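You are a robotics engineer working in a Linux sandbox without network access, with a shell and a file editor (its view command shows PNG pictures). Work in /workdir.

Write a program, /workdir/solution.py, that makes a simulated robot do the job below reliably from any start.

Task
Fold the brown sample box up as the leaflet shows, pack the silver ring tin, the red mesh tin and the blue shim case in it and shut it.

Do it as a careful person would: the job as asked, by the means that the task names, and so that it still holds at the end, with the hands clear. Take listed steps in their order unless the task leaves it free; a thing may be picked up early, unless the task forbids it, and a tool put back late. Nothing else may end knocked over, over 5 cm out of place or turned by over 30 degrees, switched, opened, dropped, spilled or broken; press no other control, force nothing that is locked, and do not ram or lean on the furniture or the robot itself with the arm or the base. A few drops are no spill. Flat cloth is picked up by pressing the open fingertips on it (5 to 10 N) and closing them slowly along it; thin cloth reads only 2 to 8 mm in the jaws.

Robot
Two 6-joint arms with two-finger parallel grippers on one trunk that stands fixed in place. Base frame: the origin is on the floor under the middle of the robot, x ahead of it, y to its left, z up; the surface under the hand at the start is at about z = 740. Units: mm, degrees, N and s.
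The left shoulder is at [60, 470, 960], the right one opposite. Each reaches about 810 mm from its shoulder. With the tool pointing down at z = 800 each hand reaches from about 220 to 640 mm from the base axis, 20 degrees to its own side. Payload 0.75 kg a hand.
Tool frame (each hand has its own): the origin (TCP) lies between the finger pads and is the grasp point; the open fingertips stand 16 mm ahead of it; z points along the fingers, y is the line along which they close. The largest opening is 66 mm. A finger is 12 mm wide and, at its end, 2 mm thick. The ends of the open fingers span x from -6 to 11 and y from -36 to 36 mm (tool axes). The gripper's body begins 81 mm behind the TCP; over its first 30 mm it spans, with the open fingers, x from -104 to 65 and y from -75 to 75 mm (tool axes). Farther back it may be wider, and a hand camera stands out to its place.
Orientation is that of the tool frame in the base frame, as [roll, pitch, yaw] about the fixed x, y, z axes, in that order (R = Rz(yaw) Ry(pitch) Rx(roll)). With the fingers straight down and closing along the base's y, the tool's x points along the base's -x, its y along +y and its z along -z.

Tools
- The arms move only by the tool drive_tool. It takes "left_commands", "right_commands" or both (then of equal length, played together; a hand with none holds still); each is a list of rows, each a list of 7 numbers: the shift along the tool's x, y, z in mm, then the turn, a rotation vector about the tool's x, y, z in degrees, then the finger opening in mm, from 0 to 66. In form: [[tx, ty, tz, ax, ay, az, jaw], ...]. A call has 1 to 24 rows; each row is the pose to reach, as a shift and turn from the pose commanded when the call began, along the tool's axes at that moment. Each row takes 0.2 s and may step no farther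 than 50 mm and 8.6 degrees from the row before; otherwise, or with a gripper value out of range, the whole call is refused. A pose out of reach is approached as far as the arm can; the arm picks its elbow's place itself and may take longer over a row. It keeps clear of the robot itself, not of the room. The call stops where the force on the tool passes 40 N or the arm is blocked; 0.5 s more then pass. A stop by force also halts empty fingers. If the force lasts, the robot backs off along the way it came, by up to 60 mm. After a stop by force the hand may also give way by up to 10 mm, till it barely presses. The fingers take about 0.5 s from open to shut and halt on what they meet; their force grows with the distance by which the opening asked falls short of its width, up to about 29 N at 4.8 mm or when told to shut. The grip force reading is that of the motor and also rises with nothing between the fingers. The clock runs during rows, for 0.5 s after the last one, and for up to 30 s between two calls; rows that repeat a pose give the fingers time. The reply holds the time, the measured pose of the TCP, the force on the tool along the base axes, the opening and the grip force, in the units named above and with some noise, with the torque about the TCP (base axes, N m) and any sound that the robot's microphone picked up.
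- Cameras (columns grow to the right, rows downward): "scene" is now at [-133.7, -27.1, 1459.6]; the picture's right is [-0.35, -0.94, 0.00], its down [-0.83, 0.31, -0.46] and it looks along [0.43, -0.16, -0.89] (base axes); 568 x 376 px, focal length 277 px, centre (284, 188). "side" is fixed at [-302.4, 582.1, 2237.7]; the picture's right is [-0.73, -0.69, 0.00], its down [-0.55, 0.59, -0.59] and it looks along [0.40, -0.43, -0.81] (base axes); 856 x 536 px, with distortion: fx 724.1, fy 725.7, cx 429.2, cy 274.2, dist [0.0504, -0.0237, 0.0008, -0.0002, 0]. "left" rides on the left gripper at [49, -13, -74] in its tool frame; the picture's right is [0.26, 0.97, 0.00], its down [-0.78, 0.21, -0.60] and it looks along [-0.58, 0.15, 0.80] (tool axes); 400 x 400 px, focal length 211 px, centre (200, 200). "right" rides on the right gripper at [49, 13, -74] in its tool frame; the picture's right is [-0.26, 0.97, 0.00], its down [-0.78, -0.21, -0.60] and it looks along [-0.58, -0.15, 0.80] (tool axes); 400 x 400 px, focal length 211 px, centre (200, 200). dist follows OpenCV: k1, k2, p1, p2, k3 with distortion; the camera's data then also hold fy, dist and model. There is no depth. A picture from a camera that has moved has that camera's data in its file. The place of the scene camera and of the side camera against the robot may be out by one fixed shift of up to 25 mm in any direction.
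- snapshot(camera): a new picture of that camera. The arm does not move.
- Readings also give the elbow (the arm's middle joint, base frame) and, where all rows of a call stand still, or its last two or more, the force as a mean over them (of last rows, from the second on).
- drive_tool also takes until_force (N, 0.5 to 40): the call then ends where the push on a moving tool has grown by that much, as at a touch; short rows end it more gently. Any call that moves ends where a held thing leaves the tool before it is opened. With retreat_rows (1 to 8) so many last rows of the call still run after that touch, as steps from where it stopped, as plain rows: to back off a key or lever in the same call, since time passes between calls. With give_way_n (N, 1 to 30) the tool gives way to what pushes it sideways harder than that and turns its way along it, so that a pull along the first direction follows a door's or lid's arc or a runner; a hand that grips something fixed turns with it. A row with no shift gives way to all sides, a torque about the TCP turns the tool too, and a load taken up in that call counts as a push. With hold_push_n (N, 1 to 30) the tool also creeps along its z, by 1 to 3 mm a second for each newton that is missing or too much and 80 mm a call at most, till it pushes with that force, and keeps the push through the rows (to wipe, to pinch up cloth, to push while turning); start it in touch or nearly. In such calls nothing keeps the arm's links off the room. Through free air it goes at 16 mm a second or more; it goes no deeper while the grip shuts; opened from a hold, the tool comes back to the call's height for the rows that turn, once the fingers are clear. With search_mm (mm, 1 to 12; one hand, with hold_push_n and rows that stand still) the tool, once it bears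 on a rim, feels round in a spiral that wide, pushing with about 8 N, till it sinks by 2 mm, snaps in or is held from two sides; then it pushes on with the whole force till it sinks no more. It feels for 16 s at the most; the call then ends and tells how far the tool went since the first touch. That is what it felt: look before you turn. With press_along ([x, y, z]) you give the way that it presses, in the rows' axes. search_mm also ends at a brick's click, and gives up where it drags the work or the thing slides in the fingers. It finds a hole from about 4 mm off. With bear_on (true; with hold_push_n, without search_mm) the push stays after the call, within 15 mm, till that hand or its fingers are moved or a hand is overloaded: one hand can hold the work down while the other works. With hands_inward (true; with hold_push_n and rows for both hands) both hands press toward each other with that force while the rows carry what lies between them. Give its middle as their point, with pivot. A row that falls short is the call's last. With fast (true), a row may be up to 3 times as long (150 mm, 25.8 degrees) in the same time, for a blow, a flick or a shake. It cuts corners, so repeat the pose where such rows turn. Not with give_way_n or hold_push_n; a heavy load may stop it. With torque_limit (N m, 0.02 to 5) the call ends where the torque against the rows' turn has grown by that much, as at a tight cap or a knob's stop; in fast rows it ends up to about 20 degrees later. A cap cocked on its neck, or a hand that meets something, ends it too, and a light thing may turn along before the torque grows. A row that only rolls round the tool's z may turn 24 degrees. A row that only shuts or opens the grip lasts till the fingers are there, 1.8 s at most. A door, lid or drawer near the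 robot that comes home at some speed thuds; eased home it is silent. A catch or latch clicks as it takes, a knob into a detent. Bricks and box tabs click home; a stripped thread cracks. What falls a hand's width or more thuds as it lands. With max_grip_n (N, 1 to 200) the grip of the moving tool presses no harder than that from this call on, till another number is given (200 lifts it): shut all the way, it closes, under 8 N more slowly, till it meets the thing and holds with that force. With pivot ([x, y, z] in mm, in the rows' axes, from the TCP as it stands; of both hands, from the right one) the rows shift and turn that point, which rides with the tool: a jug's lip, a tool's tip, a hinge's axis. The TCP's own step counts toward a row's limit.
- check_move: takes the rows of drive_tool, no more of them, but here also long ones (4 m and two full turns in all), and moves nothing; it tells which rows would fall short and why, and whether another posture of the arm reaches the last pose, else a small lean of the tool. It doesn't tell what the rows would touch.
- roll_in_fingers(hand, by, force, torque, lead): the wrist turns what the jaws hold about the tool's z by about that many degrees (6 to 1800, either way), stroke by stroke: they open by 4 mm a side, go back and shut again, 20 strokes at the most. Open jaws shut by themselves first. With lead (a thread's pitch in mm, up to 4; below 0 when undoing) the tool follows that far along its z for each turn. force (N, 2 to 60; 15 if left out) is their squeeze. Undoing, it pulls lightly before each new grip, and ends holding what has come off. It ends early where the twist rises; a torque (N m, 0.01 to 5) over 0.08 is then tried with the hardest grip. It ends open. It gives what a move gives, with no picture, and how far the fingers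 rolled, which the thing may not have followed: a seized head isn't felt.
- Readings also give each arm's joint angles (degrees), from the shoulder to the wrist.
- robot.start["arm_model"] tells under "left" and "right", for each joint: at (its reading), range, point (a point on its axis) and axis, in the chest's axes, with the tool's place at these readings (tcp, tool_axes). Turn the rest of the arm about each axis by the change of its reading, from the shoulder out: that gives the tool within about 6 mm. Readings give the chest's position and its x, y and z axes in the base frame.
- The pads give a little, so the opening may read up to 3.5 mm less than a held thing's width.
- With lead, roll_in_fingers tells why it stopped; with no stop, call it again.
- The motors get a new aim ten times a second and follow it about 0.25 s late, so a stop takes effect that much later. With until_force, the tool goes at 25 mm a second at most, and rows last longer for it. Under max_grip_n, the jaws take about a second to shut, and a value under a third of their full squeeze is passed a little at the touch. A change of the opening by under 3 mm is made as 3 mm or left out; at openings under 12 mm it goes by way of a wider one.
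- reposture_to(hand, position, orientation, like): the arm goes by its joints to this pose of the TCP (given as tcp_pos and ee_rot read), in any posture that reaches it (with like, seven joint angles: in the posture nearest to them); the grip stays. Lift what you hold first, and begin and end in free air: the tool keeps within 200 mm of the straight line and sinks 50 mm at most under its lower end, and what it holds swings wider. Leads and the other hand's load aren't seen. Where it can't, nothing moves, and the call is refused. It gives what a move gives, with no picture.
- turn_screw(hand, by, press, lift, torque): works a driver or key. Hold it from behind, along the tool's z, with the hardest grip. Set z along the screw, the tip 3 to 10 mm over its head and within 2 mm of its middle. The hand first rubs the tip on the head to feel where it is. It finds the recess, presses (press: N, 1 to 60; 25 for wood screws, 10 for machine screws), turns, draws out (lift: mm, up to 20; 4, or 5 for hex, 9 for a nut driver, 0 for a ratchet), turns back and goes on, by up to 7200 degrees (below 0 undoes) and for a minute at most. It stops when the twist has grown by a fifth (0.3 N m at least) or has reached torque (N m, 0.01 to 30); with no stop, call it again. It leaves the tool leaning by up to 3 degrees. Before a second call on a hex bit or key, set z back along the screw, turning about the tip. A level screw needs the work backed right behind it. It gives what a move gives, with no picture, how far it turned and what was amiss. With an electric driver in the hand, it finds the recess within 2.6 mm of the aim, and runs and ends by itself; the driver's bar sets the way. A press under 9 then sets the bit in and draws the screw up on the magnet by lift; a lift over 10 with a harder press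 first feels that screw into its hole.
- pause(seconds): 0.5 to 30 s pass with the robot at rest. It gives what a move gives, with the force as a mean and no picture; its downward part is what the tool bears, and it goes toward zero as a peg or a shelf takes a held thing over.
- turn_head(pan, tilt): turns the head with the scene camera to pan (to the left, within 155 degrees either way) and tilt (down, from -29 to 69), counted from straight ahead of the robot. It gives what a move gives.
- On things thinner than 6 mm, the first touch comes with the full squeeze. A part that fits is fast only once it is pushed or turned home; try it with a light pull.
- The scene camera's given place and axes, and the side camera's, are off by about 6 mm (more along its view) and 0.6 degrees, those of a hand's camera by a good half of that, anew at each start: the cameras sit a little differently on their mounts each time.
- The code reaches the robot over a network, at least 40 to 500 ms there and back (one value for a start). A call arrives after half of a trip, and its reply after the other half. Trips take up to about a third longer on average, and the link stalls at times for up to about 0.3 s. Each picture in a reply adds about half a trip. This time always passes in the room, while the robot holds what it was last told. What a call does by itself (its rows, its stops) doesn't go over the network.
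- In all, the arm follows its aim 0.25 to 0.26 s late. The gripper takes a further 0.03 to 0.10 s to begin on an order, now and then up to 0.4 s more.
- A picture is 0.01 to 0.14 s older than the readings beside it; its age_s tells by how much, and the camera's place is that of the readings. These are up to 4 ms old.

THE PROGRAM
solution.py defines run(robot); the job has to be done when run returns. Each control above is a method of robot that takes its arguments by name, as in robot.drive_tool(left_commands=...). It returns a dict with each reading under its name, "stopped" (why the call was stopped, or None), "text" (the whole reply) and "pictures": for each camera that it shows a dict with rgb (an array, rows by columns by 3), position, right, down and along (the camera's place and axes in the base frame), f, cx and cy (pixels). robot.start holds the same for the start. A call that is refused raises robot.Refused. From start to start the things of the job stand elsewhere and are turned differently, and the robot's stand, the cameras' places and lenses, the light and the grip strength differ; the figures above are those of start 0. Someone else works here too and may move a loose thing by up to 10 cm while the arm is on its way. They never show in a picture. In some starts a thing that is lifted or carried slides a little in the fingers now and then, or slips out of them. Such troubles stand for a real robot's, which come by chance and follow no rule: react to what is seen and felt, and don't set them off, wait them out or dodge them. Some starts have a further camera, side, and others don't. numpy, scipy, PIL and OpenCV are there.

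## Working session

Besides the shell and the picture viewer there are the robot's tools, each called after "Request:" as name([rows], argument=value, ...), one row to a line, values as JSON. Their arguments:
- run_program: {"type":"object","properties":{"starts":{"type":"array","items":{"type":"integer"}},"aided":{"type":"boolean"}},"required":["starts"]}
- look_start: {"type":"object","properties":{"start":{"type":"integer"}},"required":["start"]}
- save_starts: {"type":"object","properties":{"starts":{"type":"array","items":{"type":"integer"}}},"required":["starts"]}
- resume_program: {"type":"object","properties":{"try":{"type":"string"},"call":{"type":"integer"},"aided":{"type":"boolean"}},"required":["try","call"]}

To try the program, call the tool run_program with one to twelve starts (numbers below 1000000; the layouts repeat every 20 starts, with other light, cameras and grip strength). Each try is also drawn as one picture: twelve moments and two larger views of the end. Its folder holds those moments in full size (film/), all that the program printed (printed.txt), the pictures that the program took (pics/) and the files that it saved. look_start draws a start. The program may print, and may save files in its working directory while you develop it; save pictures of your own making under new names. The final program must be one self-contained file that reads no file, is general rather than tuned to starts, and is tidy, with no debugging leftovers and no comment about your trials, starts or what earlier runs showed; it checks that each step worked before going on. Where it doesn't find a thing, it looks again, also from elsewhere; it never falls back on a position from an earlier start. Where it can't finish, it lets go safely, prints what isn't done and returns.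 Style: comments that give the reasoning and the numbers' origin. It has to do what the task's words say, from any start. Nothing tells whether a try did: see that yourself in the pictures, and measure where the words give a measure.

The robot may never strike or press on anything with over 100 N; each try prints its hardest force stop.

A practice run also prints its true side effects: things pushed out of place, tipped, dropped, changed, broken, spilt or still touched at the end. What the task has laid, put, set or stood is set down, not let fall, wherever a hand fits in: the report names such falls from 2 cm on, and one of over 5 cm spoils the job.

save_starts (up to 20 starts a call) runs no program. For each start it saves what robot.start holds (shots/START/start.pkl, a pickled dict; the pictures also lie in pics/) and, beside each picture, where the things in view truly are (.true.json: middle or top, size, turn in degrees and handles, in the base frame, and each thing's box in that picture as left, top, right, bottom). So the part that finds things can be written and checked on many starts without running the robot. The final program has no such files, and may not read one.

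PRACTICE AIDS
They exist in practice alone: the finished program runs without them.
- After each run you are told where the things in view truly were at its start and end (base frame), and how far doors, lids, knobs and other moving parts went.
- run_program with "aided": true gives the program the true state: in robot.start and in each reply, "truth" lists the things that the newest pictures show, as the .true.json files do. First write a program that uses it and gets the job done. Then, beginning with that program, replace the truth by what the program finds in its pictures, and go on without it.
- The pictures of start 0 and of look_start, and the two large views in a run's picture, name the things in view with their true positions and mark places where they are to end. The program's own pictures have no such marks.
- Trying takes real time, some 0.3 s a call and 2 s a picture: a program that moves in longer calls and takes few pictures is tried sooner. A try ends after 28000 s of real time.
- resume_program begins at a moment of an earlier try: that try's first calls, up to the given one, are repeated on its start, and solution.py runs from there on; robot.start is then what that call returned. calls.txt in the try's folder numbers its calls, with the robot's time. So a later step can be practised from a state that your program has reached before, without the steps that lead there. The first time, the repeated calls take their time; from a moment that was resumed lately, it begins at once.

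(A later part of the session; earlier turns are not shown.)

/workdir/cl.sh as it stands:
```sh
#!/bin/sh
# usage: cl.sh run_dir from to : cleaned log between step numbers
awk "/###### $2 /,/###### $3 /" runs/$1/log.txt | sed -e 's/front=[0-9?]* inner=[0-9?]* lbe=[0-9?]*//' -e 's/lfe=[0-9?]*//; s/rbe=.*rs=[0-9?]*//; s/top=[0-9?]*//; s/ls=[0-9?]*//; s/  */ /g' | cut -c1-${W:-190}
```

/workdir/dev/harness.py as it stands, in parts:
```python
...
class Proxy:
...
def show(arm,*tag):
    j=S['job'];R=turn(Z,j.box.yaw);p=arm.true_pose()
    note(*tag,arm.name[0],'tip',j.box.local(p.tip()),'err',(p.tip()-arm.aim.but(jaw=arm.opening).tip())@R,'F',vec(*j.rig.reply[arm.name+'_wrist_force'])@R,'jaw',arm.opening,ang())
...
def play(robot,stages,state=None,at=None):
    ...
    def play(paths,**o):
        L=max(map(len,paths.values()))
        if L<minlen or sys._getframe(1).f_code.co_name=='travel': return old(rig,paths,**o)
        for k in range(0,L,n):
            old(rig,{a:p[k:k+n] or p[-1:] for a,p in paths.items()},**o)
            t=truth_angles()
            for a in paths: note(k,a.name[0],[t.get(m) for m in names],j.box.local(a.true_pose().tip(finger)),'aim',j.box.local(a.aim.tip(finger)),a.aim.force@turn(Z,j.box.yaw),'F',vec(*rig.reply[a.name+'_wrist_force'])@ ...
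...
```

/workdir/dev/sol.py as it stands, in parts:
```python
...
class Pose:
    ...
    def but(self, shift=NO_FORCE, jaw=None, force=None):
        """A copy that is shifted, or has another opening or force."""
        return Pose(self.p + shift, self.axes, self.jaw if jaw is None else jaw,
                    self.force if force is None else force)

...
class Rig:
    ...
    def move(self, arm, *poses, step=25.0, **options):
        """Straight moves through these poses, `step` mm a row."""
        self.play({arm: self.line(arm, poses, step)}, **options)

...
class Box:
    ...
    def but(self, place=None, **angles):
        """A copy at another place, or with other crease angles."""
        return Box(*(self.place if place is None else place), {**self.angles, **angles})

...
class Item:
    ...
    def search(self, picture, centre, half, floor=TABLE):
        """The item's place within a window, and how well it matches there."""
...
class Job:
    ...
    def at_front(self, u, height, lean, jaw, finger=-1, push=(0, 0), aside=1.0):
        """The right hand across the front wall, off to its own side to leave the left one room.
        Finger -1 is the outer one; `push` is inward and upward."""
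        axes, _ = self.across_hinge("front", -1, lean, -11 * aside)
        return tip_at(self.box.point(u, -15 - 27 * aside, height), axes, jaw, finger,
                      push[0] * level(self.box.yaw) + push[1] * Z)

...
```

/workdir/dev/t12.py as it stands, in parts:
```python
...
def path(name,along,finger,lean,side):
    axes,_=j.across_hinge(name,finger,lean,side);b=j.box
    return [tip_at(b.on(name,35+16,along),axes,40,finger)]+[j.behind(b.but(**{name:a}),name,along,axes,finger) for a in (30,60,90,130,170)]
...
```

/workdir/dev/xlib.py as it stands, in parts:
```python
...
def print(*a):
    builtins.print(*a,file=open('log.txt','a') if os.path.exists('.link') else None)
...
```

```bash
cd /workdir && awk '/###### 8 /,/###### 9 /' runs/074_start51/log.txt | tail -42 | cut -c1-235; ls runs/074_start51/film runs/074_start51/pics | head -30 | tr '\n' ' '
```

```text
[281] locate [-1.  -1.2  1.4] [446.  -34.8  18.4] 0.98 173 T[445, -39, 741] 18 t0 front=26 inner=5 lbe=83 lfe=82 ls=83 rbe=86 rfe=84 rs=87 top=56
[281] gauge {'front': (25, 25, 26.0), 'top': (54, 58, 55.5)}  1
[281] locate [-0.2  0.1  0. ] [446.2 -34.7  18.4] 0.97 175 T[445, -39, 741] 18 t0 front=26 inner=5 lbe=83 lfe=82 ls=83 rbe=86 rfe=84 rs=87 top=56
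[281] === saved creased call 281 t 867.2 T[445, -39, 741] 18 t0 front=26 inner=5 lbe=83 lfe=82 ls=83 rbe=86 rfe=84 rs=87 top=56
[281] travel raise_front 1 44.01
[284] up r tip [-40.8 -41.4  44.8] err [1.5 2.7 0.5] F [-12.8  -3.9   0.9] jaw 66.0 T[444, -39, 741] 18 t0 front=88 inner=5 lbe=83 lfe=93 ls=82 rbe=86 rfe=92 rs=83 top=54
[285] up r tip [-38.8 -41.9  45. ] err [3.5 2.3 0.6] F [-10.6  -1.    0.8] jaw 66.0 T[444, -39, 741] 18 t0 front=90 inner=5 lbe=83 lfe=97 ls=82 rbe=86 rfe=96 rs=83 top=53
[289] locate [ 0.2 -0.3  0.1] [446.4 -35.1  18.5] 0.98 160 T[444, -39, 741] 18 t0 front=52 inner=5 lbe=83 lfe=82 ls=82 rbe=86 rfe=84 rs=83 top=53
[289] gauge {'front': (52, 50, 51.6), 'top': (58, 57, 52.8)}  1
[289] locate [-1.4 -0.3  0.3] [446.5 -35.   18.5] 0.98 159 T[444, -39, 741] 18 t0 front=52 inner=5 lbe=83 lfe=82 ls=82 rbe=86 rfe=84 rs=83 top=53
[289] === saved raised call 289 t 905.6 T[444, -39, 741] 18 t0 front=52 inner=5 lbe=83 lfe=82 ls=82 rbe=86 rfe=84 rs=83 top=53
[292] roll r tip [-69.8 -40.7  47.6] err [ 0.5 -0.8 -0.5] F [-8.1 -2.4  4.6] jaw 48.1 T[444, -39, 741] 18 t0 front=72 inner=9 lbe=83 lfe=90 ls=82 rbe=86 rfe=87 rs=83 top=80
[293] roll r tip [-51.9 -40.1  47. ] err [-0.4  0.  -0.3] F [-12.6  -3.3   5.8] jaw 41.5 T[444, -39, 741] 18 t0 front=92 inner=8 lbe=83 lfe=105 ls=83 rbe=86 rfe=103 rs=84 top=67
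[294] roll r tip [-54.2 -41.7  34.3] err [-3.6 -0.4 -1.6] F [-7.4 -3.8  6.5] jaw 41.7 T[444, -39, 741] 18 t0 front=85 inner=18 lbe=83 lfe=92 ls=91 rbe=86 rfe=91 rs=90 top=93
[295] roll r tip [-57.3 -41.7  22.2] err [-2.5  0.6 -1.2] F [-11.6  -4.3   7.8] jaw 31.3 T[444, -39, 741] 18 t0 front=88 inner=42 lbe=83 lfe=90 ls=90 rbe=86 rfe=90 rs=90 top=98
[296]   !! drive_tool ['stopped in row 3 (right hand): the held thing left the tool; the commanded pose is now the measured one']
[298] low r tip [-57.9 -43.2   4.1] err [ 0.6 -1.2 -2.9] F [-1.4 -0.2  7.3] jaw 27.1 T[444, -40, 741] 18 t0 front=90 inner=58 lbe=83 lfe=90 ls=90 rbe=86 rfe=90 rs=90 top=97
[299] pinched 22.9 r tip [-67.  -43.6   4.1] err [-1.5 -1.6 -2.9] F [ 9.1  4.4 13.5] jaw 8.5 T[444, -40, 741] 18 t0 front=90 inner=108 lbe=83 lfe=90 ls=89 rbe=86 rfe=90 rs=90 top=72
[300] eased 23.2 r tip [-67.1 -43.5   3.9] err [-1.6 -1.5 -3.1] F [4.1 2.2 5.5] jaw 8.5 T[443, -40, 741] 18 t0 front=90 inner=107 lbe=83 lfe=90 ls=89 rbe=86 rfe=90 rs=90 top=73
[301] free r tip [-67.  -40.2  56. ] err [-1.5  1.8 -3. ] F [ 1.9  0.3 -4.1] jaw 24.4 T[443, -40, 741] 18 t0 front=90 inner=101 lbe=83 lfe=90 ls=89 rbe=86 rfe=90 rs=90 top=78
[302]   !! drive_tool ['heard: click, click']
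[302] pressing r tip [-63.6 -39.7  46.3] err [-0.1  2.3 -0.7] F [ 6.4  3.3 29.1] jaw 0.0 T[443, -40, 741] 18 t0 front=89 inner=86 lbe=83 lfe=90 ls=89 rbe=86 rfe=90 rs=90 top=93
[303] pressing r tip [-63.7 -39.9  46. ] err [-0.2  2.1 -1. ] F [ 5.6  3.1 30.9] jaw 0.0 T[443, -40, 741] 18 t0 front=89 inner=84 lbe=83 lfe=90 ls=90 rbe=86 rfe=90 rs=90 top=95
[304] pressed r tip [-70.7 -41.8  49.7] err [ -7.2   0.2 -22.3] F [  5.8   3.8 -20.2] jaw 0.0 T[438, -46, 744] 17 t2 back=2 front=89 inner=90 lbe=83 lfe=90 ls=90 rbe=86 rfe=90 rs=90 top=89
[305]   !! drive_tool ['stopped in row 4 (left hand): the force on the tool passed its limit at 46 N (the readings are from after the stop); the commanded pose is now the mea']
[305] TROUBLE fold_front stopped in row 4 (left hand): the force on the tool passed its limit at 46 N (the readings are from after the stop); the commanded pose is now the measured one T[432, -48, 741] 15 t0 front=89 inner=91 lbe=83 lf
[317] locate [-9.5 -8.4 -3.3] [437.  -43.4  15.2] 0.99 211 T[434, -47, 741] 15 t0 front=89 inner=91 lbe=77 lfe=90 ls=90 rbe=86 rfe=90 rs=90 top=88
[317] gauge {'front': (90, 88, 89.3), 'top': (90, 65, 87.7)} BAD 2
[317] locate [ 0. -0.  0.] [437.  -43.4  15.2] 0.99 215 T[434, -47, 741] 15 t0 front=89 inner=91 lbe=77 lfe=90 ls=90 rbe=86 rfe=90 rs=90 top=88
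[320] roll r tip [-70.5 -44.6  43.6] err [-0.3 -4.7 -4.5] F [ 6.9  3.9 -5. ] jaw 49.6 T[433, -47, 741] 15 t0 front=89 inner=91 lbe=75 lfe=90 ls=90 rbe=86 rfe=90 rs=90 top=88
[323] roll r tip [-52.2 -39.8  48.1] err [-0.8  0.3  0.8] F [-11.9  -5.2   4. ] jaw 44.2 T[433, -47, 741] 15 t0 front=91 inner=91 lbe=75 lfe=90 ls=90 rbe=86 rfe=90 rs=90 top=88
[324] roll r tip [-57.6 -44.1  27.8] err [-7.  -2.8 -8. ] F [-7.5 -4.   1.8] jaw 40.6 T[433, -47, 741] 15 t0 front=89 inner=92 lbe=75 lfe=90 ls=90 rbe=86 rfe=90 rs=90 top=88
[325] roll r tip [-58.1 -44.5  17.4] err [-3.4 -2.3 -6.1] F [-8.1 -3.8  2.1] jaw 30.9 T[433, -47, 741] 15 t0 front=89 inner=92 lbe=75 lfe=90 ls=90 rbe=86 rfe=90 rs=90 top=88
[326] low r tip [-63.1 -45.9   4. ] err [-4.6 -3.9 -3. ] F [-3. -3. 10.] jaw 25.6 T[433, -47, 741] 15 t0 front=89 inner=92 lbe=74 lfe=90 ls=90 rbe=86 rfe=90 rs=90 top=87
[327] pinched 33.1 r tip [-65.1 -45.8   4.3] err [ 0.4 -3.8 -2.7] F [12.8  5.8 13.4] jaw 8.2 T[434, -46, 741] 16 t0 front=90 inner=93 lbe=74 lfe=90 ls=90 rbe=86 rfe=90 rs=90 top=88
[328] eased 13.3 r tip [-66.7 -45.4   4.2] err [-1.2 -3.4 -2.8] F [5.3 0.2 4.1] jaw 8.8 T[433, -47, 741] 16 t0 front=90 inner=93 lbe=74 lfe=90 ls=90 rbe=86 rfe=90 rs=90 top=88
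[329] free r tip [-66.2 -41.6  57.2] err [-0.7  0.4 -1.8] F [-0.3 -0.6 -4. ] jaw 23.8 T[433, -47, 741] 16 t0 front=89 inner=92 lbe=74 lfe=90 ls=90 rbe=86 rfe=90 rs=90 top=87
[330] pressing r tip [-63.8 -41.2  46.4] err [-0.3  0.8 -0.6] F [ 4.7  3.9 26.8] jaw 0.0 T[432, -47, 741] 16 t0 front=89 inner=85 lbe=74 lfe=90 ls=90 rbe=86 rfe=90 rs=90 top=94
[331] pressing r tip [-63.8 -41.3  46.2] err [-0.3  0.7 -0.8] F [ 3.1  2.7 29.1] jaw 0.0 T[432, -47, 741] 16 t0 front=89 inner=84 lbe=74 lfe=90 ls=90 rbe=86 rfe=90 rs=90 top=95
[332] pressed r tip [-64.4 -41.7  70.5] err [-0.9  0.3 -1.5] F [ 0.1 -0.3 -5. ] jaw 0.0 T[432, -47, 741] 16 t0 front=89 inner=84 lbe=74 lfe=90 ls=90 rbe=86 rfe=90 rs=90 top=95
[337] === saved s08 call 337 t 1065.0 T[435, -49, 742] 17 t0 front=89 inner=84 lbe=74 lfe=90 ls=90 rbe=86 rfe=90 rs=90 top=95
[337] ###### 9 the back wall's crease
runs/074_start51/film: 00_0s.png 01_49s.png 02_107s.png 03_153s.png 04_252s.png 05_403s.png 06_634s.png 07_827s.png 08_1029s.png 09_1207s.png 10_1492s.png 11_1763s.png  runs/074_start51/pics: 000_left.json 000_left.png 000_right.json 000_right.png 000_scene.json 000_scene.png 000_side.json 000_side.png 005_scene.json 005_scene.png 007_right.json 007_right.png 010_right.json 010_right.png 012_right.json 
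```

View /workdir/runs/074_start51/film.png

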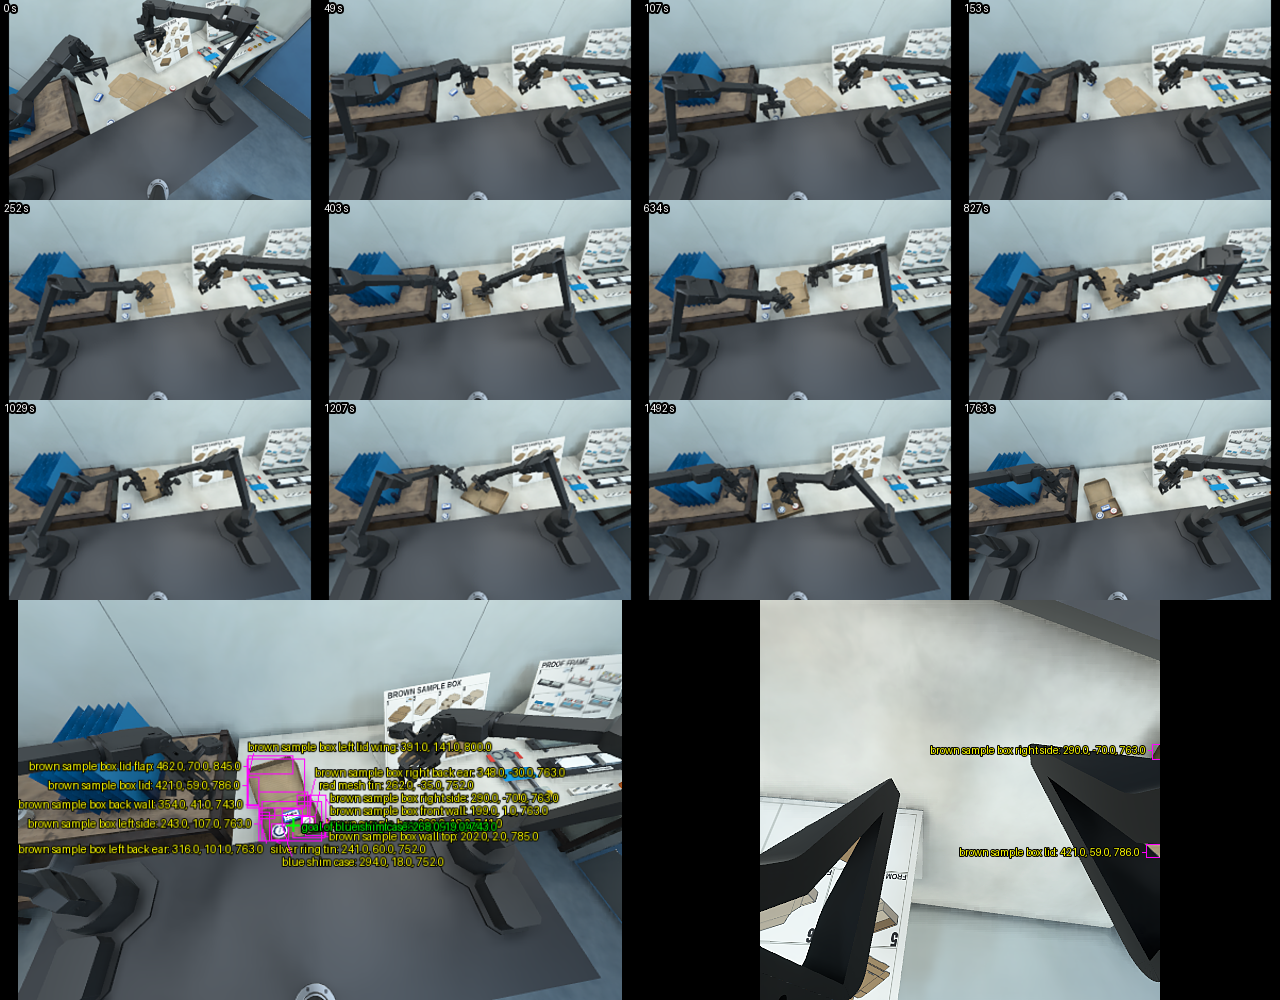

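```bash
cd /workdir && grep -o "^\[[0-9]*\]\|lbe=[0-9?]*\|back=[-0-9?]*" runs/074_start51/log.txt | tr '\n' ' ' | sed 's/ \[/\n[/g' | awk '$2!="" && $2$3!=p {print; p=$2$3}' | tail -16 | tr '\n' ';'; echo; W=170 ./cl.sh 074_start52 17 99 | sed 's/lw=[0-9?]*//; s/rw=[0-9?]*//' | head -24; for s in 47 48 49 50 53 54; do echo $s; ./cl.sh 074_start$s 10 13 | grep -E "under|held|flap [0-9-]" | sed 's/jaw.*t[0-9]* //; s/lid=[-0-9?]*//' | grep -A2 "flap [0-9-]"; done
```

```text
[444] back=6? lbe=84;[450] back=6 lbe=84;[462] back=6? lbe=84;[468] back=6 lbe=84;[481] back=6? lbe=84;[486] back=6 lbe=84;[505] back=5 lbe=83;[514] lbe=83;[519] back=3 lbe=83;[527] back=3 lbe=83?;[531] back=3 lbe=83;[547] back=5 lbe=83;[556] back=3 lbe=83;[557] lbe=83;[561] back=2 lbe=83;[566] back=3 lbe=83;
[482] ###### 17 shutting the lid
[485] locate [-0.4 -9.6 -6.6] [304.1 -15. 5.2] 0.73 103 T[309, -12, 741] 5 t0 back=46 flap=49   
[485] gauge {'back': (45, 44, 45.6), 'lid': (0, 2, 0.5)} 2
[485] locate [-1. -0.2 -0. ] [304.5 -16.7 4.8] 0.95 144 T[309, -12, 741] 5 t0 back=46 flap=49   
[489] choose shut 4.53 [26]
[489] ridge 26
[489] travel shut 1 28.12
[491] over l tip [ 5. -1.2 173.8] err [-3.5 -1.2 1.3] F [-2.3 5.7 2.1] jaw 60.2 T[307, -11, 741] 4 t0 back=46? flap=49  lid=21  
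[492] nested l tip [ 17.6 -0.9 158.9] err [-6.4 -0.9 -2.8] F [ 7.4 -9.8 1.6] jaw 27.0 T[307, -11, 741] 4 t0 back=46? flap=59  lid=22  
[495] alone l tip [ 17.4 -0.6 159. ] err [-6.5 -0.6 -2.6] F [ 5. -6.3 1.3] jaw 26.7 T[307, -11, 741] 4 t0 back=91 flap=59  lid=22  
[496] lower l tip [-48.3 1.7 87.8] err [-4. 1.7 -4.6] F [ 2.4 -8.2 -1.3] jaw 29.6 T[307, -11, 741] 4 t0 back=91? flap=52  lid=68  
[500] backstop r tip [79.2 -0.9 33.5] err [ 1.7 -0.9 0.5] F [ 0.8 -0.2 -4.2] jaw 0.0 T[307, -11, 741] 4 t0 back=90 flap=52  lid=68  
[500] === saved backstop call 500 t 1422.8 T[307, -11, 741] 4 t0 back=90 flap=52  lid=68  
[501] tuck l tip [-35.5 2.7 75.4] err [-3.7 2.7 -5.2] F [-4. -3.5 0. ] jaw 47.1 T[303, -12, 741] 4 t0 back=88 flap=50  lid=81  
[501] tuck r tip [77. -1.7 33.6] err [ 0.5 -1.7 0.6] F [ 8. 2.6 -3.6] jaw 0.0 T[303, -12, 741] 4 t0 back=88 flap=50  lid=81  
[505] homed l tip [-34.7 1.6 79.1] err [-2.9 1.6 -1.6] F [-4.1 -2.1 -2.9] jaw 46.9 T[302, -11, 742] 3 t0 back=86 flap=50  lid=81  
[505] homed r tip [77. -2. 34.4] err [ 0.5 -2. 1.4] F [ 0.7 -5.1 -2.1] jaw 0.0 T[302, -11, 742] 3 t0 back=86 flap=50  lid=81  
[506] tuck l tip [-39.4 -0.6 61.7] err [-1.8 -0.6 1.8] F [-2.4 -0.7 8.6] jaw 46.4 T[303, -11, 741] 3 t0 back=87 flap=27  lid=90  
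[506] tuck r tip [77.5 -0.7 36. ] err [ 1. -0.7 3. ] F [ 5.7 0. -2.5] jaw 0.0 T[303, -11, 741] 3 t0 back=87 flap=27  lid=90  
[510] homed l tip [-39.7 -1.7 61.1] err [-2.1 -1.7 1.2] F [-5.1 0.1 9.1] jaw 46.1 T[303, -11, 741] 3 t0 back=87 flap=21  lid=90  
[510] homed r tip [77.7 0.8 36.3] err [1.2 0.8 3.3] F [-2.1 -5.2 1.1] jaw 0.0 T[303, -11, 741] 3 t0 back=87 flap=21  lid=90  
[511] pressed l tip [-46.6 1.6 52.8] err [3.3 1.6 4.1] F [ 1.5 4.4 15.5] jaw 62.0 T[301, -11, 741] 3 t0 back=89 flap=4  lid=90  
[514] off l tip [-49.2 -0.1 106.4] err [ 0.8 -0.1 -2.4] F [ 0.8 0.2 -4.7] jaw 62.3 T[301, -12, 741] 2 t0 back=83 flap=21  lid=70  
[518] locate [-5.8 -1.2 -2.3] [298.7 -17.9 2.6] 0.68 104 T[301, -12, 741] 2 t0 back=58 flap=21  lid=58  
47
[351] flap 30 -12 42 1
[355] under l tip [235. 33.3 26. ] err [-0.5 -1.2 0.4] F [-1. 12.1 3.7] back=11 lw=94  
[359] held l tip [215.8 35.9 39.2] err [-6.1 3.1 1.8] F [ 4. -2.8 -2. ] back=11 flap=114 lw=94  
48
[352] flap 30 -12 42 1
[356] under l tip [236.7 34.8 23.9] err [ 1.2 0.2 -1.8] F [ 0.4 -13.5 -4.8] back=13 lw=96 
[360] held l tip [214.3 38.6 36.6] err [-7.6 5.8 -0.8] F [ 3.8 -1.8 -1.9] back=14 flap=118 lw=96 
49
[335] flap 30 -12 42 1
[339] under l tip [236.7 34.7 24.9] err [ 1.2 0.1 -0.7] F [-0. 3.2 -2.6] back=13 lw=98 
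[343] held l tip [219.1 35.8 35. ] err [-2.8 3. -2.4] F [ 4.8 -10.4 -3.3] back=13 flap=107 lw=98 
50
[363] flap 30 -12 42 1
[367] under l tip [233.4 34.4 27.5] err [-2.1 -0.2 1.8] F [-2.2 9.8 3.4] back=10 lw=96  
[371] held l tip [213.1 38.5 36.5] err [-8.8 5.7 -0.9] F [ 4.4 -9.3 -1.6] back=10 flap=118 lw=96  
53
[362] flap 30 -12 42 1
[366] under l tip [233.5 34.2 24.8] err [-2. -0.4 -0.9] F [ 0.7 -13.8 -4.8] back=13 lw=98 
[370] held l tip [206.9 36.9 41.2] err [-15. 4.1 3.8] F [ 2.4 -5.4 -0.6] back=13 flap=122 lw=98 
54
[342] flap 30 -12 42 1
[345] under l tip [235.4 34.2 26. ] err [-0.1 -0.4 0.4] F [ 1. 1.3 -3.3] back=14 lw=95 
[349] held l tip [213.6 36.9 38.3] err [-8.3 4.1 0.9] F [ 4.1 -7.8 -1.8] back=14 flap=115 lw=95 
```

```bash
cd /workdir
cat > solution.py <<'EOF'
import sys; sys.path.insert(0,'/workdir/dev')
from harness import *
def exp(j):
    rig,arm=j.rig,j.right
    top=j.at_front(-63.5,47,0,0,0)
    show(arm,'start')
    rig.move(arm,top,step=4); show(arm,'eased')
    for jaw in (8,14,24):
        rig.move(arm,*[top.but(jaw=jaw)]*2); show(arm,'open',jaw,rig.reply['right_grip_force'])
    rig.move(arm,top.but(8*Z,jaw=24),step=4); show(arm,'up')
    rig.move(arm,top.but(25*Z,jaw=24),step=4); show(arm,'up')
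def run(robot): play(robot,[exp],'/workdir/runs/074_start51/state_raised.pkl',at=('074_start51',303))
EOF
grep -c . runs/074_start51/calls.txt; sed -n 300,306p runs/074_start51/calls.txt | cut -c1-150; grep -h "gauge.*'flap'" runs/06[2-9]*/log.txt runs/07*/log.txt | sed "s/.*gauge//" | tr '\n' ';' | sed "s/'//g; s/[{}]//g" | cut -c1-2200
```

```text
584
300 938.3 s drive_tool
301 941.4 s drive_tool
302 945.9 s drive_tool
303 951.6 s pause
304 956.1 s drive_tool
305 957.5 s drive_tool
306 960.4 s drive_tool
 back: (15, 18, 16.4), flap: (60, 62, 67.3) ; back: (15, 15, 15.3), flap: (60, 67, 68.2) ; back: (15, 18, 17.1), flap: (60, 56, 63.9) BAD; back: (15, 15, 15.1), flap: (60, 66, 67.0) ; back: (12, 12, 13.3), flap: (60, 60, 59.6) ; back: (12, 15, 14.2), flap: (60, 67, 70.2) ; back: (15, 15, 15.6), flap: (60, 68, 68.1) ; back: (18, 18, 17.3), flap: (60, 68, 70.2) ; back: (15, 15, 15.6), flap: (60, 64, 64.5) ; back: (15, 15, 13.2), flap: (60, 58, 61.3) ; back: (15, 15, 10.7), flap: (60, 66, 66.2) ; back: (14, 15, 15.1), flap: (60, 66, 67.0) ; back: (12, 12, 10.7), flap: (60, 60, 60.2) ; back: (15, 15, 15.1), flap: (60, 64, 64.6) ; back: (12, 15, 13.7), flap: (60, 61, 64.9) ; back: (12, 12, 11.4), flap: (60, 64, 62.5)  2; back: (12, 11, 13.7), flap: (60, 75, 62.6) BAD 1; back: (12, 15, 13.4), flap: (60, 52, 58.0)  1; back: (15, 15, 10.2), flap: (60, 63, 63.2)  2; back: (8, 7, -1.2), flap: (60, 78, 65.5) BAD 2; back: (15, 15, 15.7), flap: (60, 50, 49.3)  2; back: (12, 15, 13.5), flap: (60, 64, 66.7)  2; back: (12, 15, 14.1), flap: (60, 55, 63.0) BAD 1;
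```

Request:
resume_program(try="runs/074_start51", call=303, aided=true)

```text
start 51: the program ran to its end; ended at 961 s after 6 calls; force stops 0; side effects: sample box is still touched; picture: runs/075_start51/film.png
truly, at the start (base frame, mm): brown sample box middle [314.0, -179.0, 741.0], turned -62.0 degrees; silver ring tin middle [223.0, 87.0, 749.0], turned -93.0 degrees; brown sample box inside top [316.0, -178.0, 743.0], turned -62.0 degrees; red mesh tin middle [247.0, -387.0, 749.0], turned -98.0 degrees; blue shim case middle [449.0, 100.0, 749.0], turned -47.0 degrees; brown sample box left back ear middle [339.0, -37.0, 741.0], turned to 0.0 degrees (shut 90.0, open 0.0); brown sample box left lid wing middle [422.0, -3.0, 741.0], turned to 0.0 degrees (shut 90.0, open 0.0); brown sample box left side middle [260.0, -80.0, 741.0], turned to 0.0 degrees (shut 90.0, open 0.0); brown sample box back wall middle [394.0, -136.0, 741.0], turned to -0.0 degrees (shut 90.0, open 0.0); brown sample box right side middle [368.0, -278.0, 741.0], turned to 0.0 degrees (shut 90.0, open 0.0); brown sample box lid middle [469.0, -95.0, 741.0], turned to -0.0 degrees (shut 90.0, open 0.0); brown sample box right front ear middle [286.0, -323.0, 741.0], turned to -0.0 degrees (shut 90.0, open 0.0); brown sample box right back ear middle [447.0, -235.0, 741.0], turned to 0.0 degrees (shut 90.0, open 0.0); brown sample box lid flap middle [540.0, -56.0, 741.0], turned to 0.0 degrees (shut 90.0, open 0.0); brown sample box front wall middle [234.0, -222.0, 741.0], turned to -0.0 degrees (shut 90.0, open 0.0); brown sample box wall top middle [212.0, -234.0, 741.0], turned to -0.0 degrees (shut 90.0, open 0.0)
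truly, at the end (base frame, mm): brown sample box middle [440.0, -42.0, 741.0], turned -73.0 degrees; silver ring tin middle [251.0, 155.0, 749.0], turned -138.0 degrees; brown sample box inside top [442.0, -42.0, 743.0], turned -73.0 degrees; red mesh tin middle [247.0, -387.0, 749.0], turned -98.0 degrees; blue shim case middle [329.0, 151.0, 749.0], turned -90.0 degrees; brown sample box left back ear middle [487.0, 42.0, 763.0], turned to 83.3 degrees (shut 90.0, open 0.0); brown sample box left side middle [414.0, 45.0, 763.0], turned to 89.8 degrees (shut 90.0, open 0.0); brown sample box right front ear middle [396.0, -123.0, 763.0], turned to 89.5 degrees (shut 90.0, open 0.0); brown sample box wall top middle [377.0, -61.0, 784.0], turned to 94.8 degrees (shut 90.0, open 0.0); brown sample box inner wall middle [381.0, -60.0, 763.0], turned to 84.2 degrees (shut 90.0, open 0.0); brown sample box front wall middle [374.0, -62.0, 763.0], turned to 89.3 degrees (shut 90.0, open 0.0); brown sample box back wall middle [527.0, -16.0, 742.0], turned to 0.0 degrees (shut 90.0, open 0.0); brown sample box right side middle [467.0, -130.0, 763.0], turned to 89.8 degrees (shut 90.0, open 0.0); brown sample box right back ear middle [524.0, -87.0, 763.0], turned to 86.4 degrees (shut 90.0, open 0.0); brown sample box lid middle [609.0, 9.0, 742.0], turned to -0.0 degrees (shut 90.0, open 0.0); brown sample box left lid wing middle [582.0, 108.0, 742.0], turned to 0.0 degrees (shut 90.0, open 0.0)
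truly, parts that move: brown sample box left back ear turns from 90 (shut) to 0 (open) degrees: 0 at the start, -26 to 140.8 on the way, 83.3 at the end; brown sample box left lid wing turns from 90 (shut) to 0 (open) degrees: 0 at the start, 0 to 0.1 on the way, 0 at the end; brown sample box left side turns from 90 (shut) to 0 (open) degrees: 0 at the start, 0 to 145.3 on the way, 89.8 at the end; brown sample box back wall turns from 90 (shut) to 0 (open) degrees: -0 at the start, -0.5 to 0.4 on the way, 0 at the end; brown sample box right side turns from 90 (shut) to 0 (open) degrees: 0 at the start, 0 to 147.4 on the way, 89.8 at the end; brown sample box lid turns from 90 (shut) to 0 (open) degrees: -0 at the start, -0.1 to -0 on the way, -0 at the end; brown sample box right front ear turns from 90 (shut) to 0 (open) degrees: -0 at the start, -31.8 to 141.6 on the way, 89.5 at the end; brown sample box right back ear turns from 90 (shut) to 0 (open) degrees: 0 at the start, -31.7 to 145.7 on the way, 86.4 at the end
```

```bash
cd /workdir && cut -c1-200 runs/075_start51/log.txt | sed 's/lbe.*rs=90//'; grep -h " pressed r" runs/0[5-7]*/log.txt | sed 's/.*tip/tip/; s/jaw.*//' | awk '{gsub(/[\[\]]/," "); if ($8<-3.5) print}' | cut -c1-100;  grep -h " pressed r" runs/0[5-7]*/log.txt | wc -l
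```

```text
[303] start r tip [-63.7 -39.9  46. ] err [-0.2  2.1 -1. ] F [ 5.6  3.1 30.9] jaw 0.0 T[443, -40, 741] 18 t0 front=89 inner=84  top=95
[304] eased r tip [-64.1 -40.6  44.6] err [-0.6  1.4 -2.4] F [2.8 2.4 5.6] jaw 0.0 T[443, -40, 741] 18 t0 front=89 inner=84  top=95
[305] open 8 0.2 r tip [-62.5 -40.6  45.1] err [ 1.   1.4 -1.9] F [6.3 2.7 4.1] jaw 7.8 T[441, -42, 741] 17 t0 front=89 inner=84  top=95
[306] open 14 0.1 r tip [-61.5 -40.9  46.3] err [ 2.   1.1 -0.7] F [4.5 2.4 2.7] jaw 13.5 T[440, -42, 741] 17 t0 front=89 inner=84  top=95
[307] open 24 0.1 r tip [-63.2 -42.1  46.1] err [ 0.3 -0.1 -0.9] F [1.1 0.1 2.2] jaw 24.4 T[440, -42, 741] 17 t0 front=89 inner=84  top=95
[308] up r tip [-65.8 -43.8  50.6] err [-2.3 -1.8 -4.4] F [-0.1 -0.2 -4.4] jaw 24.4 T[440, -42, 741] 17 t0 front=89 inner=84  top=95
[309] up r tip [-64.1 -43.   68.1] err [-0.6 -1.  -3.9] F [-0.1 -1.3 -4.6] jaw 24.4 T[440, -42, 741] 17 t0 front=89 inner=84  top=95
[309] === saved exp call 309 t 960.9 T[440, -42, 741] 17 t0 front=89 inner=84  top=95
tip  -64.2 -41.7  55.1  err  -0.7  0.3 -3.9  F  -0.8 -0.3 -3.9  
tip  -64.9 -41.9  55.3  err  -1.4  0.1 -3.7  F  -0.5 -0.3 -5.   
tip  -65.4 -42.   53.3  err  -1.9 -0.  -5.7  F  -0.5  0.2 -4.1  
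tip  -63.4 -43.2  54.8  err   0.1 -1.2 -4.2  F   1.1 -0.4 -4.   
tip  -65.  -42.6  55.1  err  -1.5 -0.6 -3.9  F  -0.7  0.3 -5.3  
tip  -64.4 -42.1  55.2  err  -0.9 -0.1 -3.8  F  -0.8 -0.9 -4.9  
tip  -65.4 -42.   52.6  err  -1.9 -0.  -6.4  F   1.  -0.5 -4.5  
tip  -65.7 -42.9  54.6  err  -2.2 -0.9 -4.4  F  -0.4 -0.2 -4.6  
tip  -65.8 -40.1  53.9  err  -2.3  1.9 -5.1  F   0.4 -0.1 -4.9  
tip  -64.7 -41.4  68.2  err  -1.2  0.6 -3.8  F   0.5 -0.1 -4.5  
tip  -64.1 -41.8  67.2  err  -0.6  0.2 -4.8  F  -1.4 -0.7 -5.   
tip  -70.7 -41.8  49.7  err   -7.2   0.2 -22.3  F    5.8   3.8 -20.2  
36
```

```bash
cd /workdir && grep -o "^\[[0-9]*\]\|lbe=[0-9?]*\|back=[-0-9?]*" runs/074_start51/log.txt | tr '\n' ' ' | sed 's/ \[/\n[/g' | awk '$2!="" && $2$3!=p {print; p=$2$3}' | awk -F'[][]' '$2>330 && $2<445' | tr '\n' ';'; echo; python3 - <<'EOF'
import re,glob,ast
E=[]
for f in sorted(glob.glob('/workdir/runs/06[2-9]*/log.txt')+glob.glob('/workdir/runs/074*/log.txt')):
    for l in open(f):
        m=re.search(r"gauge (\{.*\})",l)
        if m:
            d=ast.literal_eval(m[1])
            for k,(e,g,t) in d.items():
                if 'ear' in k and t and t>40: E.append((k.split()[1],g,round(t)))
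for end in ('front','back'):
    v=sorted((t,g) for k,g,t in E if k==end); print(end,len(v),v[:12],'gauge min',sorted(g for t,g in v)[:8],'err',sorted(g-t for t,g in v)[::len(v)//8])
EOF
cat src/62_items.py | sed -n 1,400p | grep -n "def \|    \"\"\"" | cut -c1-150 | head -50
```

```text
[354] lbe=75;[435] lbe=94;[437] lbe=84;[442] back=6 lbe=84;[444] back=6? lbe=84;
front 46 [(81, 84), (82, 83), (82, 83), (82, 84), (82, 84), (82, 84), (82, 84), (82, 84), (82, 84), (82, 85), (82, 85), (83, 84)] gauge min [83, 83, 84, 84, 84, 84, 84, 84] err [0, 1, 1, 2, 2, 2, 2, 3, 3, 3]
back 46 [(81, 82), (82, 81), (82, 82), (82, 82), (82, 83), (83, 79), (83, 81), (83, 81), (83, 81), (83, 82), (83, 82), (83, 82)] gauge min [79, 79, 79, 80, 80, 80, 81, 81] err [-5, -4, -3, -2, -2, -1, -1, -1, 0, 2]
3:    def nearer_arm(self, point):
4:        """The arm that serves this point of the bench."""
7:    def good_view(self, arm, target, distance, slant=0):
8:        """A pose that shows the target, leaning as nearly by `slant` as the reach allows."""
11:        def view(more, lean, yaw):
17:    def look_from(self, arm, target, distance, slant=0):
21:    def survey(self, wanted):
22:        """Look over the bench from one place after another until the wanted items are found;
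45:    def obstacles(self, but=None):
46:        """Points over the items and over what stands up of the box; the origin keeps the set from being
52:    def grasp_pose(place, floor, yaw, lean, jaw):
53:        """The fingers straddle an item at this place with their lowest corners 4 mm over its foot."""
58:    def grasps(self, arm, item, place, floor, lean, jaw):
59:        """(cost, yaw, the wrist's roll) of the ways to hold the item there that are in reach and keep
72:    def planner(self, arm, item, goal, floor):
73:        """Function that gives, for a place of the item, the lean and the yaws with which to
77:        def plan(place):
84:    def take(self, arm, item, goal, floor):
85:        """Grip the item; gives the lean and the yaw with which to set it down, or None if
122:    def carry(self, arm, item, goal, floor, lean, yaw):
123:        """Carry the gripped item as low as the way allows, so that a slip does it no harm, and set
166:    def holds(arm, item):
167:        """The pads give, so the opening reads up to 3.5 mm under the width."""
170:    def shift_item(self, item, goal, floor, tolerance):
171:        """Bring an item to a place, and see that it is there."""
192:    def nudge(self, arm, item, planner):
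193:        """An item that cannot be gripped where it lies is slid, under a fingertip, to the
213:    def clear_bench(self):
214:        """Set aside the items that lie where the box or the hands round it have to go."""
238:    def pack(self, item):
239:        """Set an item in its berth, the box having been looked at anew."""
```

```bash
cd /workdir && awk '/###### 14 /,/###### 17 /' runs/074_start52/log.txt | sed 's/ back=.*//' | cut -c1-160 | grep -v "^\[[0-9]*\] travel"
```

```text
[405] ###### 14 packing the silver ring tin
[407] locate [ 0.8 -1.1 -0.3] [304.7  -5.5  11.5] 0.96 120 T[309, 0, 741] 12 t0
[410] hover silver ring tin (20, 15, -45) [0.  0.5 0. ] 0.91
[414] at grasp l tip [-22.1 163.6   5.7] err [ 0.8 -0.8  0. ] F [-3.1  4.5  2.4] jaw 65.7 T[309, 0, 741] 12 t0
[415] gripped l tip [-22.2 162.8   5.2] err [ 0.7 -1.6 -0.5] F [-0.7 -0.8  2.5] jaw 52.6 T[309, 0, 741] 12 t0
[418] over goal 55 l tip [-13.9  49.   60.8] err [ 0.1 -0.4  0.1] F [-3.5 10.1  0.6] jaw 52.6 T[309, 0, 741] 12 t0
[420] down l tip [-15.4  52.1   7.7] err [-1.5  2.7 -1. ] F [-2.  11.3  6.4] jaw 52.6 T[309, 0, 741] 12 t0
[424] after True silver ring tin [ -2.5   2.5 -11.5] 0.99
[424] === saved s14 call 424 t 1260.6 T[309, 0, 741] 12 t0
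[424] ###### 15 packing the red mesh tin
[427] locate [5.2 0.8 0.2] [309.9  -4.7  11.7] 0.98 121 T[309, 0, 741] 12 t0
[429] hover red mesh tin (20, 90, 60) [ 0.  -0.5  0. ] 0.95
[432] at grasp r tip [ -59.8 -388.1    4.5] err [-3.1 -1.  -1.2] F [-2.7 -0.8  3.6] jaw 61.6 T[309, 0, 741] 12 t0
[433] gripped r tip [ -59.5 -388.1    4.4] err [-2.8 -1.  -1.3] F [-3.   0.5  3.6] jaw 44.5 T[309, 0, 741] 12 t0
[436] over goal 55 r tip [-16.6 -52.   61.3] err [0.6 0.3 0.6] F [-6.7 -8.   0.7] jaw 44.5 T[309, 0, 741] 12 t0
[438] down r tip [-18.4 -53.5   8.4] err [-1.3 -1.2 -0.3] F [-5.5 -7.4  5.1] jaw 44.5 T[309, 0, 741] 12 t0
[442] after True red mesh tin [  0.    0.5 -11.7] 0.85
[442] === saved s15 call 442 t 1294.5 T[309, 0, 741] 12 t0
[442] ###### 16 packing the blue shim case
[445] locate [-5.4 -0.8  0.1] [304.5  -5.4  11.8] 0.97 113 T[309, 0, 741] 12 t0
[447] hover blue shim case (-10, np.float64(-91.0), np.float64(-78.21410738639938)) [ 45.  -20.5  86.5] 0.0
[449] after None blue shim case [ 27.2 197.2 -13.8] 0.0
[452] survey blue shim case [403.  176.5  -2. ] 1.0
[455] hover blue shim case (0, np.float64(-92.0), np.float64(-78.21410738639938)) [0.5 1.  0. ] 1.0
[459] at grasp l tip [135.2 159.2   4.1] err [0.8 0.4 0.1] F [-1.3  0.5  2.9] jaw 57.7 T[309, 0, 741] 12 t0
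[460] gripped l tip [135.1 159.2   3.7] err [ 0.8  0.4 -0.3] F [-0.8  0.7  3.8] jaw 39.3 T[309, 0, 741] 12 t0
[461]   !! drive_tool ['stopped in row 5 (left hand): the held thing left the tool; the commanded pose is now the measured one']
[461] down l tip [136.4 157.5  44.4] err [0. 0. 0.] F [ 1.3 -2.3 -0.7] jaw 0.0 T[309, 0, 741] 12 t0
[463] after False blue shim case [ 66.6 185.8 -14.8] 0.97
[468] hover blue shim case (0, np.float64(87.0), np.float64(101.78589261360062)) [0. 0. 1.] 0.94
[471] at grasp l tip [133.9 161.5   4.2] err [0.8 0.2 0.2] F [-1.6  1.9  2.6] jaw 56.2 T[309, 0, 741] 12 t0
[472] gripped l tip [133.7 161.3   3.8] err [ 0.6  0.1 -0.2] F [-2.2  1.3  3.7] jaw 39.3 T[309, 0, 741] 12 t0
[476] over goal 75 l tip [28.3 -4.8 74.1] err [-1.7  2.2 -4.9] F [  3.1 -11.9  -4.2] jaw 39.3 T[309, -12, 741] 5 t0
[478] down l tip [29.3 -5.5  8.3] err [-0.7  1.5  1.3] F [-1.7  6.2  7.1] jaw 39.5 T[309, -12, 741] 5 t0
[482] after True blue shim case [-1.   1.5  0.2] 0.93
[482] === saved s16 call 482 t 1365.4 T[309, -12, 741] 5 t0
[482] ###### 17 shutting the lid
```

```bash
cd /workdir && sed -n 45,50p src/62_items.py; sed -n 122,190p src/62_items.py; sed -n 236,246p src/62_items.py
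```

```text
    def obstacles(self, but=None):
        """Points over the items and over what stands up of the box; the origin keeps the set from being
        empty."""
        return np.vstack([vec(0, 0, 0)[None]] + ([self.box.points(raised=True)] if self.box else [])
                         + [item.points() for item in self.items if item is not but and item.place is not None])

    def carry(self, arm, item, goal, floor, lean, yaw):
        """Carry the gripped item as low as the way allows, so that a slip does it no harm, and set
        it down; if something is in the way, where it came from. Tells whether it was still in the
        fingers then."""
        rig, start, origin = self.rig, arm.aim, (item.place, item.floor)
        end = self.grasp_pose(goal, floor, yaw, lean, 0)
        obstacles = cKDTree(self.obstacles(but=item))
        load = (item.points() - start.p) @ start.axes
        for lift in (12, 28, 55, 75):       # over flat card, the other items, the box's walls
            height = start.p[2] - item.floor + TABLE + lift
            way = arm.between(start.at_height(height), end.at_height(height), 20)
            if all(clearance(obstacles, np.vstack([hand_points(p.but(jaw=item.width)), p.p + load @ p.axes.T])) > 7
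                   for p in way):
                break
        blocked = True
        with suppress(Stopped):
            rig.move(arm, start.at_height(height), step=10, resumes=0)
            rig.play({arm: way + way[-1:]}, resumes=0)
            rig.settle(arm, 1.0)
            show(arm, "over goal", lift)
            if lift > 50:
                # The soft arm comes to rest on a wall that is in the way, long before it could crush it.
                rig.move(arm, *[end.but(28 * Z)] * 2, step=6, resumes=0)
            blocked = arm.true_pose().p[2] > arm.aim.p[2] + 7
        with suppress(Stopped):
            if blocked and self.holds(arm, item):
                end, (goal, floor) = start, origin
                rig.move(arm, arm.aim.at_height(height), start.at_height(height), resumes=0)
            if self.holds(arm, item):
                rig.move(arm, end.but(4 * Z), end.but(force=-2 * Z), step=6, resumes=0)
        show(arm, "down")
        if not self.holds(arm, item):
            # It has slipped out, and is to be sought under the hand.
            hand = arm.true_pose()
            item.place = vec(*hand.tip()[:2], item.place[2] + heading(hand.axes[:, 1]) - heading(start.axes[:, 1]))
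            item.floor = TABLE + CARD * self.box.lies_at(item.place)
            return False
        item.place, item.floor = vec(*goal), floor
        loose = end.but(jaw=item.width + 7)
        rig.move(arm, end.but(force=-1 * Z), end, loose, loose, loose, step=6)
        rig.move(arm, loose.but(18 * Z), loose.but(55 * Z), step=8)
        return True

    @staticmethod
    def holds(arm, item):
        """The pads give, so the opening reads up to 3.5 mm under the width."""
        return abs(arm.opening - item.width) < 5

    def shift_item(self, item, goal, floor, tolerance):
        """Bring an item to a place, and see that it is there."""
        rig = self.rig
        for _ in range(6):
            arm = self.nearer_arm(item.place)
            self.go_home(self.other(arm))
            set_down = False
            with suppress(Stopped):
                grip = self.take(arm, item, goal, floor)
                set_down = grip and self.carry(arm, item, goal, floor, *grip)
            self.travel(arm, arm.aim.but(jaw=OPEN).at_height(max(arm.aim.p[2], TABLE + 85)), height=TABLE + 85)
            place, score = item.search(rig.picture(arm), item.place[:2], (60, 60), item.floor)
            note("after", set_down, item.name, place - goal, score)
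            if score > SEEN:
                item.place = place
                if set_down and np.hypot(*(place - goal)[:2]) < tolerance:
                    return
            else:
                self.go_home(arm)
                self.survey([item])
        raise Trouble(f"the {item.name} could not be set in its place")
            self.go_home(arm)

    def pack(self, item):
        """Set an item in its berth, the box having been looked at anew."""
        if item.place is None:
            self.survey([item])
        self.go_home(self.other(self.nearer_arm(item.place)))
        self.measure(self.nearer_arm(item.place), {}, 10, 0, 240, 0)
        self.shift_item(item, vec(*self.box.point(*item.berth)[:2], self.box.yaw), TABLE + CARD, 6)
```

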